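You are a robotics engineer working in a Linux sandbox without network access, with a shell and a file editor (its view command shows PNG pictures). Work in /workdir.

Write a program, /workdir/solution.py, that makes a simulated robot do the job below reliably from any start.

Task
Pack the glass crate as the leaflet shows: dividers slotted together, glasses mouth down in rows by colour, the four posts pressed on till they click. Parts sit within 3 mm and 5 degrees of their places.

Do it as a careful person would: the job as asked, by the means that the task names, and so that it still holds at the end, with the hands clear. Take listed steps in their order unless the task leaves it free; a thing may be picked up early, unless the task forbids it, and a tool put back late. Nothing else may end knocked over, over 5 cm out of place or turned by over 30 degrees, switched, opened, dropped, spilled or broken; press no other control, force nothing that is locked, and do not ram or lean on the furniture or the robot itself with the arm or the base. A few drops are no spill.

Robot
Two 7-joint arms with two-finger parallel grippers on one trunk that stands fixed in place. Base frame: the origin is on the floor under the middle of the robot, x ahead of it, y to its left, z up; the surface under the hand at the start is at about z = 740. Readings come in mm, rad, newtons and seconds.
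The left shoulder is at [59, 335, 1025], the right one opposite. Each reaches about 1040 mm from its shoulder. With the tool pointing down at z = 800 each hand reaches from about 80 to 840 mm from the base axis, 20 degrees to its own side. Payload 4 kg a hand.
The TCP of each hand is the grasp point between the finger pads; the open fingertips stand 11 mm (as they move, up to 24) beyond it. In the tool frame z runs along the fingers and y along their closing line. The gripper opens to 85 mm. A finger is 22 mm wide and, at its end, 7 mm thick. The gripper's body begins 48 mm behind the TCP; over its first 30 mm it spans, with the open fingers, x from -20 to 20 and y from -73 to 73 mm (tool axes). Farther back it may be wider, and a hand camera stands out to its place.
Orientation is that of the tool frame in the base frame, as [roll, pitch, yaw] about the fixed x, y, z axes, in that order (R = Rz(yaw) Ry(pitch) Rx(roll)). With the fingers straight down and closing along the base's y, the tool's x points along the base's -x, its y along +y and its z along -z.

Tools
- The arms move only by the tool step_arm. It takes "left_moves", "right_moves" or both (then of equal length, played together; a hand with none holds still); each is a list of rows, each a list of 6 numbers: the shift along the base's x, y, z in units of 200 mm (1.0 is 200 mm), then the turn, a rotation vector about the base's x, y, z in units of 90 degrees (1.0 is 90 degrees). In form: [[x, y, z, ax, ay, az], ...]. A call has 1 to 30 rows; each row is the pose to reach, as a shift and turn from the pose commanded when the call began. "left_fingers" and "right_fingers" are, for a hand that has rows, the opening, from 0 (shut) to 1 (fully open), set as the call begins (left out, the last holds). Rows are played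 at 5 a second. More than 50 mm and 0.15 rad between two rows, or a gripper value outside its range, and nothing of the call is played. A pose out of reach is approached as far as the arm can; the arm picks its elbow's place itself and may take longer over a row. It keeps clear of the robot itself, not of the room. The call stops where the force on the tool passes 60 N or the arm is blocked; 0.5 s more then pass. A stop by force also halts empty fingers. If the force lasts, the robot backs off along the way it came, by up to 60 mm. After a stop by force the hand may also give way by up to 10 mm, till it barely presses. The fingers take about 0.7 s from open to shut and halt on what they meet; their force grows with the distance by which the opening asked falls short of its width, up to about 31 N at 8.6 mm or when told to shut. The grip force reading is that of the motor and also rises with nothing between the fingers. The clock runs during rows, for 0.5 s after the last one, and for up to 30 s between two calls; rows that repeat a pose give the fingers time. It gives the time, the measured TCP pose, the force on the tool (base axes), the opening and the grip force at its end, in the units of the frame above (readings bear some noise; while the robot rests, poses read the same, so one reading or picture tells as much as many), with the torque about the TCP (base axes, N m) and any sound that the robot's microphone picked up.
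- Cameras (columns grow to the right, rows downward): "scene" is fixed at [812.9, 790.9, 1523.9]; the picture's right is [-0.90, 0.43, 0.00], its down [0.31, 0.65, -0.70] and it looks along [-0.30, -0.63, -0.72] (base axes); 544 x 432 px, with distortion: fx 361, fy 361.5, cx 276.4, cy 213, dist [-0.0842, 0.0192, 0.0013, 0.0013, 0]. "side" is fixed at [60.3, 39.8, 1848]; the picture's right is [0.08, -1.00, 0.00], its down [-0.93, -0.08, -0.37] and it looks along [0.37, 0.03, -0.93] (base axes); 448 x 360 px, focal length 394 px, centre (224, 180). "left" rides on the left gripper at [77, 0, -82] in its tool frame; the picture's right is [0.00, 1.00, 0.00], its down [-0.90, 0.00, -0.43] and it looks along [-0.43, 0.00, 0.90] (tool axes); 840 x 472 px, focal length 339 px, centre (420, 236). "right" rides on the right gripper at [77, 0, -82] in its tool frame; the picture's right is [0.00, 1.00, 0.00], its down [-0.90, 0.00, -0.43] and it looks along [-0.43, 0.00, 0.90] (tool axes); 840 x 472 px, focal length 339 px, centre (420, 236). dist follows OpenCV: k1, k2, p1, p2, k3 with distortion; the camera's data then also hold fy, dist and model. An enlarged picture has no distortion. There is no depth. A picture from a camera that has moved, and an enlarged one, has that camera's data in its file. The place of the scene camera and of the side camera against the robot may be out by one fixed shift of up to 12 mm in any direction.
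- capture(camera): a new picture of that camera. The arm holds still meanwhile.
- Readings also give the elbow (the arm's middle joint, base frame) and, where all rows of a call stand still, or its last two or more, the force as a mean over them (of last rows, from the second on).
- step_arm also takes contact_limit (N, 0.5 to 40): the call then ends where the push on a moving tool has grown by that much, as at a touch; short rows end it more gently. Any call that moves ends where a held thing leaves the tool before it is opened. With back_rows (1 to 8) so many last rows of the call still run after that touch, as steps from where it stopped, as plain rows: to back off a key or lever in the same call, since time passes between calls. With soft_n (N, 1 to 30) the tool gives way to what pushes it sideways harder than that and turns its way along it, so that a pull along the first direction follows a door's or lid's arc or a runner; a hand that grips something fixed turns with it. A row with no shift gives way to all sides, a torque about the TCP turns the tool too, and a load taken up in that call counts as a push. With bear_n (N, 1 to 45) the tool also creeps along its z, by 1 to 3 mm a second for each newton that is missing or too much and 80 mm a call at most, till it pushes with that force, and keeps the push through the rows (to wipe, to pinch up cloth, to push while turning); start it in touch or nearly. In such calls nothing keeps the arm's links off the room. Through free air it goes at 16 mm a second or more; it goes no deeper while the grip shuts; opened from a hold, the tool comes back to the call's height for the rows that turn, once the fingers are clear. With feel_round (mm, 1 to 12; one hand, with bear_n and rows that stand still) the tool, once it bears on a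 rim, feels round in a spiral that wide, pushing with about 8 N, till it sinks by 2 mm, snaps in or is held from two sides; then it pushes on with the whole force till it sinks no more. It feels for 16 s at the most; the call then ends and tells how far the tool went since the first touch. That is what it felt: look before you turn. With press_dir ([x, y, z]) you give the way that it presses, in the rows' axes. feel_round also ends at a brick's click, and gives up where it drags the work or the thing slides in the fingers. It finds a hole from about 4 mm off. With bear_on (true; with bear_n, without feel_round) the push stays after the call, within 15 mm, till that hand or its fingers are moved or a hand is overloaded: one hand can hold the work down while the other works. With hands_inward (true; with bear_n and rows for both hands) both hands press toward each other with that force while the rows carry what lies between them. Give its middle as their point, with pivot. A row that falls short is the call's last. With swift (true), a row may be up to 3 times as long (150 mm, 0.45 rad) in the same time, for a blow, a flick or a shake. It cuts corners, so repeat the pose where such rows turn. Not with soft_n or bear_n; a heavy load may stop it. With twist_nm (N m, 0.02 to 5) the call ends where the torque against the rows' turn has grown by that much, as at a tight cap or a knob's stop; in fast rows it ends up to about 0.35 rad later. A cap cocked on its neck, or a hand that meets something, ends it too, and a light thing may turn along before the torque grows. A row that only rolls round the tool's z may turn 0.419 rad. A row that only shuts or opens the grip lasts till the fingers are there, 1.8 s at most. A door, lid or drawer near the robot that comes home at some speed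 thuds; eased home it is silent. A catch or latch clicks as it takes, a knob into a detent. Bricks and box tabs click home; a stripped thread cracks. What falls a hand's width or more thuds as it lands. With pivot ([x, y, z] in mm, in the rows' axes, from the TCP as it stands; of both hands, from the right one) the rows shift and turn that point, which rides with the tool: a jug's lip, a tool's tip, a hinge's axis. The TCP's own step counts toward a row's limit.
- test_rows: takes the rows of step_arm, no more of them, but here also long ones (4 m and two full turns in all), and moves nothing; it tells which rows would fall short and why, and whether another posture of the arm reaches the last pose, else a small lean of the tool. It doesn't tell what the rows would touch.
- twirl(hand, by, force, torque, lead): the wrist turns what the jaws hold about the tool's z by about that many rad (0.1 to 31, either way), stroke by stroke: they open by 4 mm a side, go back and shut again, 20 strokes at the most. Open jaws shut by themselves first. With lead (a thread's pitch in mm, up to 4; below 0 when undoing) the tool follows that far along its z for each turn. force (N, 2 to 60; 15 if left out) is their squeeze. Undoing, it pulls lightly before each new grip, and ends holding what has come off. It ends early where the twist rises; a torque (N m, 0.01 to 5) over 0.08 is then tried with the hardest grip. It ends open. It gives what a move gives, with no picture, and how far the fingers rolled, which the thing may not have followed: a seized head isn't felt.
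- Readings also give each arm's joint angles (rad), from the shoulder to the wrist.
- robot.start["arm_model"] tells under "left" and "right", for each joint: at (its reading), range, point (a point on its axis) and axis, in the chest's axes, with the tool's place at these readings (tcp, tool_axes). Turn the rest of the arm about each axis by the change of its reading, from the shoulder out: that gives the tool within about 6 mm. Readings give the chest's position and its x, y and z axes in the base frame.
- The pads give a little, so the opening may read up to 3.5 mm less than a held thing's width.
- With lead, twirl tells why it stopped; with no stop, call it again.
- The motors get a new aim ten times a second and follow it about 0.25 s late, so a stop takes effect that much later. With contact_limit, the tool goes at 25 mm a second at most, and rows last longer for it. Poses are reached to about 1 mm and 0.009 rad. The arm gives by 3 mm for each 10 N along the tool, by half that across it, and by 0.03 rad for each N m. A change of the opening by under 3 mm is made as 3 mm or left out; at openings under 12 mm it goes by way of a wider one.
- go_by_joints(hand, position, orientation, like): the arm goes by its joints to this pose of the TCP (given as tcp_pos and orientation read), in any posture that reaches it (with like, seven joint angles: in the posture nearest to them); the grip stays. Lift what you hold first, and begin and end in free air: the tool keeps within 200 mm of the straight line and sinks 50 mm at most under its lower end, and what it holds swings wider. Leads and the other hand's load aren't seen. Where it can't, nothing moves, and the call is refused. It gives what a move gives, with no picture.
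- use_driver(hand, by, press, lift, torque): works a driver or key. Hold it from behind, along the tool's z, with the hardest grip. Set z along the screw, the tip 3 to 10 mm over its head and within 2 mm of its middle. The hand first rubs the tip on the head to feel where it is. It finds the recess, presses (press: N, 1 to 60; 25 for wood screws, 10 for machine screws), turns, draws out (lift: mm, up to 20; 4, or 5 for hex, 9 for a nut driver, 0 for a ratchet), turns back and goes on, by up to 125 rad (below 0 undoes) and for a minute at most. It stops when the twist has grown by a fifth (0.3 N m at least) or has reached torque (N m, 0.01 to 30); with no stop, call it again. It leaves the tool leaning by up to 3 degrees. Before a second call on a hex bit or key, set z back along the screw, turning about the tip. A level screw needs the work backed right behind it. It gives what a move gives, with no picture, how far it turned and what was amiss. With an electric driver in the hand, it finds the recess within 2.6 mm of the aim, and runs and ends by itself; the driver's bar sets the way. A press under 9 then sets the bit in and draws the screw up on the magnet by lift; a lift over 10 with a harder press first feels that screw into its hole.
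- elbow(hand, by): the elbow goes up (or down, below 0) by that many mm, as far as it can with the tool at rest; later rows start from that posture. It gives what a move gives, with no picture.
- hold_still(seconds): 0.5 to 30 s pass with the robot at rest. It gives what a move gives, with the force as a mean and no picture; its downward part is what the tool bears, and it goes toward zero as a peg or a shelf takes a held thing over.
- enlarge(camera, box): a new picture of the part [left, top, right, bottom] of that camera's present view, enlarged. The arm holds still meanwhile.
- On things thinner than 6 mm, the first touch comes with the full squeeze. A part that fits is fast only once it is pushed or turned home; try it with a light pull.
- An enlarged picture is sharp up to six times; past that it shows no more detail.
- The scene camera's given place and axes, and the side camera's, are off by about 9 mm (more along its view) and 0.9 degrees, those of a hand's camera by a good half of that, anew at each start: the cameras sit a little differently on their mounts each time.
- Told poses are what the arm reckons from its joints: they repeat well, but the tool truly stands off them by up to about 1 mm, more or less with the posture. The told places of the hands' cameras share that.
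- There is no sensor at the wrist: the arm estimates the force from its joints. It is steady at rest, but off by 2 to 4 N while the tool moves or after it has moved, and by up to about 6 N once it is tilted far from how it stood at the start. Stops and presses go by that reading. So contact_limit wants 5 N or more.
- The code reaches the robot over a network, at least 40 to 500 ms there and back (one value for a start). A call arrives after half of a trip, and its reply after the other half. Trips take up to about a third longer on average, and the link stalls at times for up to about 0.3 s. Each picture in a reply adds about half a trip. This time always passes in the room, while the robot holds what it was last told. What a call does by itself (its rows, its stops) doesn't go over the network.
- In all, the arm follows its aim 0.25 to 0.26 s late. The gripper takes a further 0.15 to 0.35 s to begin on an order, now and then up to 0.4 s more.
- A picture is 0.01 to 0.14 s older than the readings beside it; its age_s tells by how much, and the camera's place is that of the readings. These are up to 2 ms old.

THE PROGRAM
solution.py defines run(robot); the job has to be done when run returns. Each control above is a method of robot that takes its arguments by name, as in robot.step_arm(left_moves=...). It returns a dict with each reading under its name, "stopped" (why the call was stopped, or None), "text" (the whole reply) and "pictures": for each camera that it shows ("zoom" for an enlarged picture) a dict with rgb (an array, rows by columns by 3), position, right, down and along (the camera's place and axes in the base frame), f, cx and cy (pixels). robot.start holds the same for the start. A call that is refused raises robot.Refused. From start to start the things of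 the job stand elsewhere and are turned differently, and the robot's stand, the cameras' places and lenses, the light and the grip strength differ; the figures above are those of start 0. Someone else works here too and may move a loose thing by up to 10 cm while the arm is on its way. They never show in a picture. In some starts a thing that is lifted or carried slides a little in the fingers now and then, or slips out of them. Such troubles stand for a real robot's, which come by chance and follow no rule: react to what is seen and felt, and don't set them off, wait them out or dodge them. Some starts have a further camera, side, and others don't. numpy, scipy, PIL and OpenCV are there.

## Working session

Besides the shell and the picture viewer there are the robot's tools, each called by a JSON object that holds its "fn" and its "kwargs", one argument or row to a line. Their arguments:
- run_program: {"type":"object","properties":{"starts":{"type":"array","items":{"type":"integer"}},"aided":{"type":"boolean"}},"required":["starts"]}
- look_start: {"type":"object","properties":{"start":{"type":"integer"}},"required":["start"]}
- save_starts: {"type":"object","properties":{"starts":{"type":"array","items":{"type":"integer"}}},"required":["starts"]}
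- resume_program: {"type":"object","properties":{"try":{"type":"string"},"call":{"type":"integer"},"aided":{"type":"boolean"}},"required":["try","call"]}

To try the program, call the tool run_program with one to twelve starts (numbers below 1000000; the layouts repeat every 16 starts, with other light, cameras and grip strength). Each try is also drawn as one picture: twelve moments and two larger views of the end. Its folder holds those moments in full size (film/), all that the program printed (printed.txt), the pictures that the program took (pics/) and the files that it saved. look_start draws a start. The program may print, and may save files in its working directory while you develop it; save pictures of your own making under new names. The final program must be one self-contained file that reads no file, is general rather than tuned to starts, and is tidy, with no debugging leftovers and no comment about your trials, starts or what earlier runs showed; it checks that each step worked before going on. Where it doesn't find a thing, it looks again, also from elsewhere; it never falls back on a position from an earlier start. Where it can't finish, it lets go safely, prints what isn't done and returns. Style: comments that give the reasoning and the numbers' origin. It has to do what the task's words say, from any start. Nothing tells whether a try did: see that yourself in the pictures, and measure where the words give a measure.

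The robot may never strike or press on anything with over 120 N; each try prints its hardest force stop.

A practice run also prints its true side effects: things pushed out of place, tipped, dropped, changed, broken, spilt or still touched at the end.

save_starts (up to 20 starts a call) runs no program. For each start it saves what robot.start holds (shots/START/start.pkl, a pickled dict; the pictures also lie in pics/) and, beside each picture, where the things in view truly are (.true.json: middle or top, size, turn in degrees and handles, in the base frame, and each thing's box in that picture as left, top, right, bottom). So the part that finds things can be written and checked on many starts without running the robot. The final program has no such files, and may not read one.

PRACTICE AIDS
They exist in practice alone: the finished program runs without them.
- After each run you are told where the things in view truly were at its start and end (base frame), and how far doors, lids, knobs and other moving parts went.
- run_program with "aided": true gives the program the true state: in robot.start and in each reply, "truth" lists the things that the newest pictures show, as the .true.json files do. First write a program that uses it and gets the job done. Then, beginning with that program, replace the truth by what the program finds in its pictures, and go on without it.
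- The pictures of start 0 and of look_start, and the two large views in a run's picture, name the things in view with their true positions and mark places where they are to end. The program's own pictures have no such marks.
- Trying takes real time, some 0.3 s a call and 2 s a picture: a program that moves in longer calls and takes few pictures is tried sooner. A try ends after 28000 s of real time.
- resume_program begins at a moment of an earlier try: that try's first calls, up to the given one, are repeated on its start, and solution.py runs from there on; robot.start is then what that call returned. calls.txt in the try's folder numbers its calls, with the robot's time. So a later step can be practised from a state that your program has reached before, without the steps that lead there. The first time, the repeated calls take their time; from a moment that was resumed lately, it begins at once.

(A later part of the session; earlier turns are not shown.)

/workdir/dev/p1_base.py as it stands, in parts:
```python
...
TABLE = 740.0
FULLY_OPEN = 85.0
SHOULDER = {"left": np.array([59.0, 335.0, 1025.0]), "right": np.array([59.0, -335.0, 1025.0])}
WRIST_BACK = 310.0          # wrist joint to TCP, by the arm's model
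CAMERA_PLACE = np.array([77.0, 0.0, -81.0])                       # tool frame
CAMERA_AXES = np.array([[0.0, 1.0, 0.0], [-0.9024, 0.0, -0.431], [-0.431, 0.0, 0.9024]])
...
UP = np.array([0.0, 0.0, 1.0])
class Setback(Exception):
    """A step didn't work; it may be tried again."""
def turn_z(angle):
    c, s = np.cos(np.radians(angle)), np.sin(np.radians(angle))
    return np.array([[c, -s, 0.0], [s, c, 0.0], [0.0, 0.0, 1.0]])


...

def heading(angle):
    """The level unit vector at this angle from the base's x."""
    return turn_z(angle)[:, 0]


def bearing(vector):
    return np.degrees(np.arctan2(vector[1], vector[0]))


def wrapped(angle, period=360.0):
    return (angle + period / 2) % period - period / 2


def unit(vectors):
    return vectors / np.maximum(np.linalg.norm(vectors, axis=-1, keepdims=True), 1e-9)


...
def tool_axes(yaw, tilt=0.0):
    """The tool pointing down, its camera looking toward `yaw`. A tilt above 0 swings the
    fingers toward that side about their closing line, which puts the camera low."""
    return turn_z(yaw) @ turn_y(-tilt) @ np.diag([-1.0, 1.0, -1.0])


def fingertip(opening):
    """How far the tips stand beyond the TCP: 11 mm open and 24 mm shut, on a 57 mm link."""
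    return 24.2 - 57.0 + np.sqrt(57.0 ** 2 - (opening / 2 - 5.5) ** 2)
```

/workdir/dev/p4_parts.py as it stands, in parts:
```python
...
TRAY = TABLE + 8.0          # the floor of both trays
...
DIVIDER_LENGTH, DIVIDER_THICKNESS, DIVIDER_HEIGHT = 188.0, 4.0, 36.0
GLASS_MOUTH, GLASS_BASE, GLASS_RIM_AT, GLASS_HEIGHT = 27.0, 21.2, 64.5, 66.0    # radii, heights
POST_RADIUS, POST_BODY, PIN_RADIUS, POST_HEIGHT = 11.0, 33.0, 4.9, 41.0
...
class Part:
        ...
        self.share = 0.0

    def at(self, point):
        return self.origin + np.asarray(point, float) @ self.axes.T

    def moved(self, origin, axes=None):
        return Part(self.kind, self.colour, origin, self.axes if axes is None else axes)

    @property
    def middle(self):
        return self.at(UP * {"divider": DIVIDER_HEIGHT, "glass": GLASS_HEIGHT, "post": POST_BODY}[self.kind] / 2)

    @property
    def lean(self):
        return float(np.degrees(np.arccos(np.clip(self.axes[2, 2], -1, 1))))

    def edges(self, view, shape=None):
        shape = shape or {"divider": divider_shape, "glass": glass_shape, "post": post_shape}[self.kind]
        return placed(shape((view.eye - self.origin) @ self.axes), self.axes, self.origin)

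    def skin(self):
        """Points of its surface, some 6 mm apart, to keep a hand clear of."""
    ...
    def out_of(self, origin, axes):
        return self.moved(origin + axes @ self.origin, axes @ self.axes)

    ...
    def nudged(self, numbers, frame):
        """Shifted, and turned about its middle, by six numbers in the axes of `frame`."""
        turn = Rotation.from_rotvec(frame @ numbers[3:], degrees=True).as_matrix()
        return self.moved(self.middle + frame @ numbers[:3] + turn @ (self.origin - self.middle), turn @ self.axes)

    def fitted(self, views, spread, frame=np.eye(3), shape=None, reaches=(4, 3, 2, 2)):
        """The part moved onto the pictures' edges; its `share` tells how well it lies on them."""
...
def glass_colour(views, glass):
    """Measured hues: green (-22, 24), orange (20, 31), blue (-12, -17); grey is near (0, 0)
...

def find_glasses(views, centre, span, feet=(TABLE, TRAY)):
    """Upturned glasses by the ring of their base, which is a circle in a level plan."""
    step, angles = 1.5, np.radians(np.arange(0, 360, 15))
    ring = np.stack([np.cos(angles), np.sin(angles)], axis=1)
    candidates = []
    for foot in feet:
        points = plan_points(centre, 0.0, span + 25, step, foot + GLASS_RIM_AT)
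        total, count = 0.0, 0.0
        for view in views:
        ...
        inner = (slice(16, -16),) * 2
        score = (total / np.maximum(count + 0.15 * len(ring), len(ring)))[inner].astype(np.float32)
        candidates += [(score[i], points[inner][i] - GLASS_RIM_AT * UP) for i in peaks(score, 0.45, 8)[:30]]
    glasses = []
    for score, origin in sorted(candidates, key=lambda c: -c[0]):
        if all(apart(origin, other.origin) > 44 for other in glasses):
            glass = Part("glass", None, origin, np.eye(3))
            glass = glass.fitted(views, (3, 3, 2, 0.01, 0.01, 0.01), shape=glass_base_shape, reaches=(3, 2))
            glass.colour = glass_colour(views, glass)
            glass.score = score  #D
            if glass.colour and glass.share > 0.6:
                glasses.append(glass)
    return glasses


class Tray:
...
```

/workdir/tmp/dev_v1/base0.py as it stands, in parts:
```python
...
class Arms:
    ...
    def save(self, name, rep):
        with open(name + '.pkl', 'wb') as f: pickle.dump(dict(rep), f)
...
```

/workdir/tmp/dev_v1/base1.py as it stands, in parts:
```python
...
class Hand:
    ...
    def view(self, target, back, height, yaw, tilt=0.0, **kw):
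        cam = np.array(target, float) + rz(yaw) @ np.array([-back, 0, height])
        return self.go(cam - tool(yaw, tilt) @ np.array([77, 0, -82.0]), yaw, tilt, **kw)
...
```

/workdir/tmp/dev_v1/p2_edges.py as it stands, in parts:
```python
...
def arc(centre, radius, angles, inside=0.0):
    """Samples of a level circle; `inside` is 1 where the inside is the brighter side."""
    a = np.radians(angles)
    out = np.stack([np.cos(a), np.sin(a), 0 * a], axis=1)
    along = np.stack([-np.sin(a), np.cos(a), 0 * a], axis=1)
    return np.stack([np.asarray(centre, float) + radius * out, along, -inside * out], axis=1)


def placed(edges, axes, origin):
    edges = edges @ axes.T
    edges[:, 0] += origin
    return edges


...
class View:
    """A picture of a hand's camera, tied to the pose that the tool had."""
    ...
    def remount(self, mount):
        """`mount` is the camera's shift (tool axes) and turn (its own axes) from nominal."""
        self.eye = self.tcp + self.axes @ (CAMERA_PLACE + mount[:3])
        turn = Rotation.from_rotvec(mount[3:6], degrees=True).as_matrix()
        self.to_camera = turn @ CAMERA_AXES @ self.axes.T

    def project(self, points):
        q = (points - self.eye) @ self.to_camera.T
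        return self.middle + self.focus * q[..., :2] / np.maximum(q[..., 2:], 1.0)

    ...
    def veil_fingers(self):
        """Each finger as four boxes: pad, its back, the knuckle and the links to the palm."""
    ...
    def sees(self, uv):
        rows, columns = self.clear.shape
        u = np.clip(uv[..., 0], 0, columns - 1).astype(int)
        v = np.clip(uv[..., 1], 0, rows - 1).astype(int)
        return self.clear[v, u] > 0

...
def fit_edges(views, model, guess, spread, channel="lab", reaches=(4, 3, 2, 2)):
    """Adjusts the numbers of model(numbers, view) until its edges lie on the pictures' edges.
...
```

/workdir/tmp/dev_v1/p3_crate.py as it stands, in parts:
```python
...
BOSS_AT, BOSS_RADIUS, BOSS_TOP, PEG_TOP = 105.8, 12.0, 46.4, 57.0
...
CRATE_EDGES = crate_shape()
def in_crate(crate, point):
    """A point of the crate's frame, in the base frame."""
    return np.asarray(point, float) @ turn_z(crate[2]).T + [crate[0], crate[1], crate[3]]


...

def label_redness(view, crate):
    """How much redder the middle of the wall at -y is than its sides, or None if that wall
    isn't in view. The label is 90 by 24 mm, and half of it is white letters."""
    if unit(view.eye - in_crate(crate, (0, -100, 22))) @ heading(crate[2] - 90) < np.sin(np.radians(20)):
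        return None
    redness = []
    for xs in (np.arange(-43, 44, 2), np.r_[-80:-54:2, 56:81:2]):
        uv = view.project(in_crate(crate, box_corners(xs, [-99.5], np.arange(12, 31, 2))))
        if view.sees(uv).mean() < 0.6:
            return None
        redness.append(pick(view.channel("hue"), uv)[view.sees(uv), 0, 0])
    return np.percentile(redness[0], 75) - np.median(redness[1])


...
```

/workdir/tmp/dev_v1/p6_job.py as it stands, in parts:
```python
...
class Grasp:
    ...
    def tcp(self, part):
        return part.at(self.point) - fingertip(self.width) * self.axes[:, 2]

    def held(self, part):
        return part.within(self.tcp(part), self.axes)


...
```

```bash
cd /workdir && cat dev/room.py | head -30; python3 - <<'E'
from PIL import Image
ims=[Image.open(f'/workdir/shots/{s}/pics/000_side.png').resize((336,270)) for s in (0,3,6,10,12,15)]
W=Image.new('RGB',(336*3,540))
for k,i in enumerate(ims): W.paste(i,(336*(k%3),270*(k//3)))
W.save('/workdir/tmp/o.png')
E
```

```text
import sys; sys.path.insert(0,'/workdir/dev')
from vis0 import *
out=[]
for s in range(16):
    d=pickle.load(open(f'/workdir/shots/{s}/start.pkl','rb')); c=d['pictures']['side']
    M=np.array([c['right'],c['down'],c['along']])
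    y,x=np.meshgrid(np.arange(900,-900,-5.),np.arange(1250,0,-5.)); P=np.stack([x,y,0*x+740],-1)
    q=(P-c['position'])@M.T; uv=np.stack([c['cx']+c['f']*q[...,0]/q[...,2],c['cy']+c['f']*q[...,1]/q[...,2]],-1)
    im=sample(c['rgb'],uv).copy()
    for k in (-600,-500,600): cv2.line(im,(int((900-k)/5),0),(int((900-k)/5),250),(255,0,0),1)
    for k in (200,1000): cv2.line(im,(0,int((1250-k)/5)),(360,int((1250-k)/5)),(255,0,0),1)
    cv2.putText(im,str(s),(3,15),0,0.5,(255,0,0)); out.append(im)
cv2.imwrite('/workdir/tmp/a.png',np.vstack([np.hstack(out[i:i+4]) for i in range(0,16,4)])[...,::-1])
```

View /workdir/tmp/o.png

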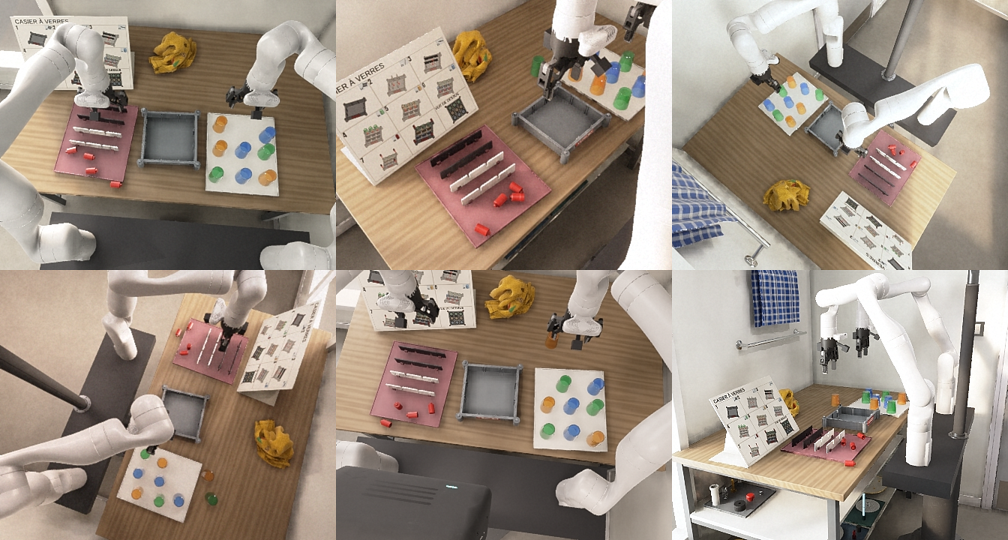

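```bash
cd /workdir && cat > dev/p5_hand.py <<'E'
# ---------------------------------------------------------------------------
# Moving a hand
# ---------------------------------------------------------------------------
UPPER_ARM, FOREARM = 421.0, 314.0
TRAVEL_HEIGHT = 900.0       # a held glass hangs 64 mm lower and still clears the others
WIDTH = {"divider": DIVIDER_THICKNESS, "glass": 46.5, "post": 2 * POST_RADIUS}      # where they are held


class Dropped(Setback):
    """What the hand held has left it."""


class Hand:
    """One arm. The tool's stand is told as a yaw about its own axis and a lean (a rotation
    vector) from straight down. The yaw counts on through the wrist's one turn of travel,
    whose middle is where the camera looks back at the shoulder."""

    def __init__(self, robot, side):
        self.robot, self.side = robot, side
        self.mount = np.zeros(6)
        self.held = None            # the part in the fingers, in the tool's frame
        self.clicks = 0
        self.yaw = 0.0
        self.read(robot.start)

    def read(self, reply):
        self.reply = reply
        self.tcp = np.array(reply[self.side + "_tcp_pos"], float)
        self.axes = Rotation.from_euler("xyz", reply[self.side + "_orientation"]).as_matrix()
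        self.opening = reply[self.side + "_width"]
        self.force = np.array(reply[self.side + "_force"], float)
        self.joints = reply[self.side + "_joint angles"]
        along = self.axes[:, 2]
        self.lean = unit(np.cross(along, UP)) * np.degrees(np.arccos(np.clip(-along[2], -1, 1)))
        self.yaw += wrapped(bearing(-turned_by(-self.lean) @ self.axes[:, 0]) - self.yaw)
        self.clicks += any(line.startswith("heard") and ("snap" in line or "click" in line)
                           for line in reply["text"].splitlines())
        if self.held and self.opening < 0.5 * WIDTH[self.held.kind]:
            part, self.held = self.held, None
            raise Dropped(f"the {part.name} slipped out of the fingers")
        return reply

    def middle_yaw(self, place):
        return bearing(np.asarray(place) - SHOULDER[self.side]) + 180.0

    def within_travel(self, yaw, place):
        middle = self.middle_yaw(place)
        return middle + wrapped(yaw - middle)

    def wrist(self, place, axes):
        """From the shoulder to the wrist joint."""
        return np.asarray(place) - WRIST_BACK * axes[:, 2] - SHOULDER[self.side]

    def strain(self, place, yaw, tilt=0.0):
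        """How awkward a pose is: 0 well inside the arm's range, 1 or more at its limits."""
        axes = tool_axes(yaw, tilt)
        reach = self.wrist(place, axes)
        distance = np.linalg.norm(reach)
        if not 250 < distance < UPPER_ARM + FOREARM:
            return 9.0
        out = reach / distance
        foot = (distance ** 2 + UPPER_ARM ** 2 - FOREARM ** 2) / (2 * distance)
        elbow = foot * out + np.sqrt(UPPER_ARM ** 2 - foot ** 2) * unit(UP - out[2] * out)
        bend = np.degrees(np.arccos(unit(reach - elbow) @ axes[:, 2]))
        roll = abs(wrapped(yaw - self.middle_yaw(place)))
        # The elbow folds to 243 mm, the wrist bends by 117 degrees and rolls by 175; a wall
        # stands at the table's right end.
        return max(0.0, (distance - 660) / 55, (340 - distance) / 65, (bend - 95) / 17, (roll - 120) / 45,
                   (-500 - SHOULDER[self.side][1] - reach[1]) / 70)

    def unwind(self):
        """Brings the arm, high over the table, into the posture with the elbow up and the rolling
        joints amid their travel. Its mirror image has the same elbow but meets their stops."""
        home = np.array([450.0, 0.9 * SHOULDER[self.side][1], 1090.0])
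        self.rise(home[2])
        try:
            self.read(self.robot.go_by_joints(hand=self.side, position=home.tolist(), orientation=[np.pi, 0.0, 0.0],
                                              like=[0.0, 0.1, 0.0, 1.5, 0.0, 1.5, 0.0]))
        except self.robot.Refused:
            self.go(home, self.middle_yaw(home), 0.0)
        self.yaw = self.within_travel(self.yaw, self.tcp)

    @property
    def wound_up(self):
        return max(abs(self.joints[0]), abs(self.joints[2])) > 1.5

    def play(self, poses, opening=None, **options):
        """One call of step_arm. The rows are counted from the pose as read, while the robot
        counts from the pose last commanded: that takes out what the last move left over."""
        rows = [[*((place - self.tcp) / 200).tolist(),
                 *(Rotation.from_matrix(axes @ self.axes.T).as_rotvec(degrees=True) / 90).tolist()]
                for place, axes in poses]
        options[self.side + "_moves"] = rows
        if opening is not None:
            options[self.side + "_fingers"] = float(np.clip(opening / FULLY_OPEN, 0, 1))
        return self.read(self.robot.step_arm(**options))

    def play_freely(self, poses, opening=None):
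        # 22 rows keep a call's turn under half a turn, which a rotation vector can hold.
        for part in np.array_split(np.arange(len(poses)), (len(poses) + 21) // 22):
            reply = self.play([poses[i] for i in part], opening)
            if reply["stopped"] or "out of reach" in reply["text"]:
                raise Setback(f"the {self.side} arm didn't get there ({reply['stopped'] or 'out of reach'})")

    def path(self, place, yaw, tilt, step):
        """Poses from here to there that start and end gently. TCP and wrist go straight, but
        bend outward where the wrist would pass closer to the shoulder than the elbow folds."""
        lean = -tilt * heading(yaw + 90)
        nearest = min(300.0, *(np.hypot(*self.wrist(*end)[:2]) for end in
                               ((self.tcp, self.axes), (place, tool_axes(yaw, tilt)))))

        def pose(share):
            axes = turned_by(self.lean + share * (lean - self.lean)) @ tool_axes(self.yaw + share * (yaw - self.yaw))
            point = self.tcp + share * (place - self.tcp)
            out = self.wrist(point, axes) * [1, 1, 0]
            return point + unit(out) * max(0.0, nearest - np.linalg.norm(out)), axes

        shares = np.linspace(0, 1, 41)
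        points, axes = map(np.array, zip(*map(pose, shares)))
        turns = np.degrees(Rotation.from_matrix(axes[1:] @ axes[:-1].transpose(0, 2, 1)).magnitude())
        rows = np.r_[0, np.cumsum(np.maximum(np.linalg.norm(np.diff(points, axis=0), axis=1) / step, turns / 7.5) + 1e-6)]
        return [pose(share) for share in np.interp(gentle_shares(rows[-1]) * rows[-1], rows, shares)]

    def go(self, place, yaw, tilt, opening=None, step=45.0, rest=0):
        """A move through free air."""
        place = np.array(place, float)
        poses = self.path(place, self.within_travel(yaw, place), tilt, step)
        self.play_freely(poses + poses[-1:] * rest, opening)

    def pose_at(self, place, yaw, tilt, step=45.0):
        """Like `go`, and then takes out what is left: moves end up to 1 mm and 0.5 degrees off."""
        self.go(place, yaw, tilt, step=step, rest=2)
        if np.linalg.norm(self.tcp - place) > 0.5:
            self.go(place, yaw, tilt, rest=1)

    def rise(self, height=TRAVEL_HEIGHT, step=45.0):
        way = height - self.tcp[2]
        if way > 1:
            self.play_freely([(self.tcp + share * way * UP, self.axes) for share in gentle_shares(way / step)])

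    def travel(self, place, yaw, tilt, opening=None):
        """Up, across and down to `place`."""
        self.rise()
        self.go([place[0], place[1], max(place[2], TRAVEL_HEIGHT)], yaw, tilt, opening)
        self.go(place, yaw, tilt, rest=2)

    def feel(self, way, limit=8.0, step=2.5):
        """Goes by `way` and tells whether a touch stopped it. The arm follows 0.25 s late and
        gives 0.3 mm a newton, so each mm of `step` adds up to 4 N to a touch."""
        places = np.linspace(self.tcp, self.tcp + way, int(np.ceil(np.linalg.norm(way) / step)) + 1)[1:]
        for part in np.array_split(places, (len(places) + 29) // 30):
            if self.play([(place, self.axes) for place in part], contact_limit=limit)["stopped"]:
                return True
        return False

    def feel_round(self, width, push):
        """Searches in a spiral for the way down, and pushes on when it has found it."""
        self.play([(self.tcp, self.axes)] * 2, bear_n=push, feel_round=width, press_dir=[0.0, 0.0, -1.0])

    def grip(self, opening):
        self.play([(self.tcp, self.axes)] * 2, opening)

    def let_go(self, opening):
        """Opens the fingers and rises off the part, which it returns as it was left."""
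        part, self.held = self.held.out_of(self.tcp, self.axes), None
        self.grip(opening)
        self.rise(self.tcp[2] + 45, step=15)
        return part

    def look(self):
        picture = self.robot.capture(camera=self.side)["pictures"][self.side]
        return View(picture, self.tcp, self.axes, self.opening, self.mount).veil_fingers()

    def look_from(self, eye, yaw, tilt=0.0):
        """Brings the camera to `eye` and takes a picture once the arm is at rest."""
        self.rise()
        self.go(eye - tool_axes(yaw, tilt) @ CAMERA_PLACE, yaw, tilt, None if self.held else FULLY_OPEN, rest=2)
        return self.look()

    def look_at(self, place, height, yaw, back=70.0, leeway=30.0):
        """A picture of a place from `height` over it and `back` before it, with the yaw and
        tilt near this one that suit the arm best."""
        eye = np.asarray(place) + height * UP - back * heading(yaw)

        def cost(angles):
            return (3 * self.strain(eye - tool_axes(*angles) @ CAMERA_PLACE, *angles)
                    + abs(angles[0] - yaw) / 60 + abs(angles[1]) / 30)

        options = itertools.product(yaw + np.linspace(-leeway, leeway, 7), (0, -10, 10, -20, 20))
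        return self.look_from(eye, *min(options, key=cost))


def gentle_shares(rows):
    """How far along a move of this many full rows each row is, with short ones at both ends."""
    pace = np.r_[0.4, np.ones(int(np.ceil(rows)) - 1), 0.7, 0.3] if rows > 1 else np.array([0.6, 0.4])
    return np.cumsum(pace) / pace.sum()


def hand_clearance(tcp, axes, opening, points):
    """The distance from the hand, taken as boxes, to the nearest of these points."""
    half, tip = opening / 2, fingertip(opening)
    boxes = np.array([((-11, half, tip - 38), (11, half + 7, tip)),               # pad
                      ((-9, half + 7, tip - 45), (9, half + 14, tip - 10)),       # its back
                      ((-16, half, tip - 60), (16, half + 24, tip - 34)),         # knuckle
                      ((-20, 0, -78), (20, half + 36, tip - 48)),                 # links
                      ((-40, 0, -150), (40, 45, -78)),                            # body
                      ((-57, 0, -125), (-30, 25, -85)),                           # cable box
                      ((55, 0, -170), (103, 48, -82)),                            # camera
                      ((-48, 0, -330), (60, 48, -150))])                          # wrist
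    local = (points - tcp) @ axes
    local[:, 1] = np.abs(local[:, 1])
    local = local[(local[:, 1] < 90) & (np.abs(local[:, 0] - 20) < 100) & (local[:, 2] < 40)]
    outside = np.maximum(boxes[:, None, 0] - local, local - boxes[:, None, 1])
    return (np.linalg.norm(np.maximum(outside, 0), axis=-1) + np.minimum(outside.max(axis=-1), 0)).min(initial=15.0)


E
python3 - <<'E'
p='/workdir/dev/p1_base.py'
s=open(p).read()
s=s.replace('''def heading(angle):''','''def turned_by(vector):
    return Rotation.from_rotvec(vector, degrees=True).as_matrix()


def heading(angle):''',1)
open(p,'w').write(s)
p='/workdir/dev/p2_edges.py'
s=open(p).read()
s=s.replace('''        turn = Rotation.from_rotvec(mount[3:6], degrees=True).as_matrix()
        self.to_camera = turn @ CAMERA_AXES @ self.axes.T''','''        self.to_camera = turned_by(mount[3:6]) @ CAMERA_AXES @ self.axes.T''')
open(p,'w').write(s)
p='/workdir/dev/p4_parts.py'
s=open(p).read()
s=s.replace("turn = Rotation.from_rotvec(frame @ numbers[3:], degrees=True).as_matrix()","turn = turned_by(frame @ numbers[3:])")
s=s.replace('''    @property
    def middle(self):''','''    @property
    def name(self):
        return f"{self.colour} {self.kind}"

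    @property
    def middle(self):''')
s=s.replace('''            glass.colour = glass_colour(views, glass)
            glass.score = score  #D
            if glass.colour and glass.share > 0.6:
                glasses.append(glass)''','''            glass.colour = glass_colour(views, glass)
            if glass.colour and glass.share > 0.6:
                glass = on_best_floor(views, glass)
                glass.score = score  #D
                # A mouth, seen from one side only, can pass for a base; it has no outline.
                if glass.share > 0.42:
                    glasses.append(glass)''')
s=s.replace('''def find_glasses(''','''def on_best_floor(views, glass):
    """The glass fitted on the table and on a tray, whichever is better. A lower one looks
    the same farther along the line of sight."""
    ray = np.mean([unit(glass.at(GLASS_RIM_AT * UP) - view.eye) for view in views], axis=0)
    return max((glass.moved(glass.origin + ray * (foot - glass.origin[2]) / ray[2])
                .fitted(views, (3, 3, 0.1, 0.01, 0.01, 0.01), reaches=(5, 3, 2, 2)) for foot in (TABLE, TRAY)),
               key=lambda fit: fit.share)


def find_glasses(''')
s=s.replace('''    ray = np.mean([unit(glass.at(GLASS_RIM_AT * UP) - view.eye) for view in views], axis=0)
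''','''    top = glass.at([GLASS_RIM_AT * UP])
    ray = sum((view.sees(view.project(top)) + 0.01) * unit(top[0] - view.eye) for view in views)
''')
open(p,'w').write(s)
p='/workdir/dev/p3_crate.py'
s=open(p).read()
s=s.replace('''def label_redness(''','''def fit_peg(view, crate, corner):
    """Where the peg at this corner (crate frame) is, from its own edges and its boss's."""
    peg = np.concatenate([arc(BOSS_TOP * UP, BOSS_RADIUS, np.arange(0, 360, 8)),
                          arc(PEG_TOP * UP, 3.3, np.arange(0, 360, 20))])
    rim = CRATE_EDGES[np.linalg.norm(CRATE_EDGES[:, 0, :2] - corner[:2], axis=1) < 60]
    edges = placed(np.concatenate([placed(peg, np.eye(3), corner * [1, 1, 0]), rim]),
                   turn_z(crate[2]), in_crate(crate, (0, 0, 0)))
    shift, share = fit_edges([view], lambda x, _: placed(edges, np.eye(3), np.r_[x, 0]), (0, 0), (1, 1), reaches=(4, 3, 2))
    return in_crate(crate, corner) + np.r_[shift, 0], share


def label_redness(''')
open(p,'w').write(s)
E
python3 /tmp/b.py | cut -c1-150
```

```text
0 3 9 / 9 [0.89 0.8  0.11] [0.64 0.52 1.   0.1 ] []
1 3 6 / 9 [1.87 1.1  0.08] [0.64 0.57 1.   0.16] ['FALSE [ 303. -306.  740.] 0.63 0.49 n1']
2 3 9 / 9 [0.9  1.46 0.07] [0.59 0.5  2.   0.09] []
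3 3 9 / 9 [1.08 0.66 0.06] [0.69 0.65 2.   0.2 ] []
4 3 9 / 9 [1.4  1.27 0.08] [0.63 0.44 2.   0.05] []
5 3 9 / 9 [5.15 2.01 8.  ] [0.65 0.48 1.   0.02] []
6 3 9 / 9 [1.13 0.88 0.08] [0.59 0.6  1.   0.09] []
7 3 9 / 9 [0.9  1.11 0.09] [0.7  0.65 2.   0.16] []
8 3 9 / 9 [1.1  0.99 0.09] [0.62 0.51 1.   0.08] []
9 3 9 / 9 [0.83 1.56 0.09] [0.64 0.58 1.   0.18] []
10 3 9 / 9 [1.3  1.39 0.05] [0.67 0.57 1.   0.08] []
11 3 9 / 9 [0.68 0.49 0.1 ] [0.65 0.55 1.   0.15] []
13 3 9 / 9 [1.17 0.96 0.07] [0.7  0.63 3.   0.17] []
14 3 9 / 9 [3.86 1.93 7.99] [0.57 0.55 1.   0.08] []
008_start0 4 9 / 9 [0.23 0.48 0.04] [0.65 0.64 2.   0.22] []
009_start5 4 9 / 9 [1.07 1.97 0.12] [0.56 0.51 2.   0.15] []
009_start9 4 9 / 9 [0.92 2.38 0.07] [0.63 0.49 3.   0.09] []
[(array([ 518.,  -23., 1105.]), np.float64(270.0), -5), (array([ 682., -248., 1104.]), np.float64(180.0), -20), (array([ 521., -377., 1104.]), np.floa
```

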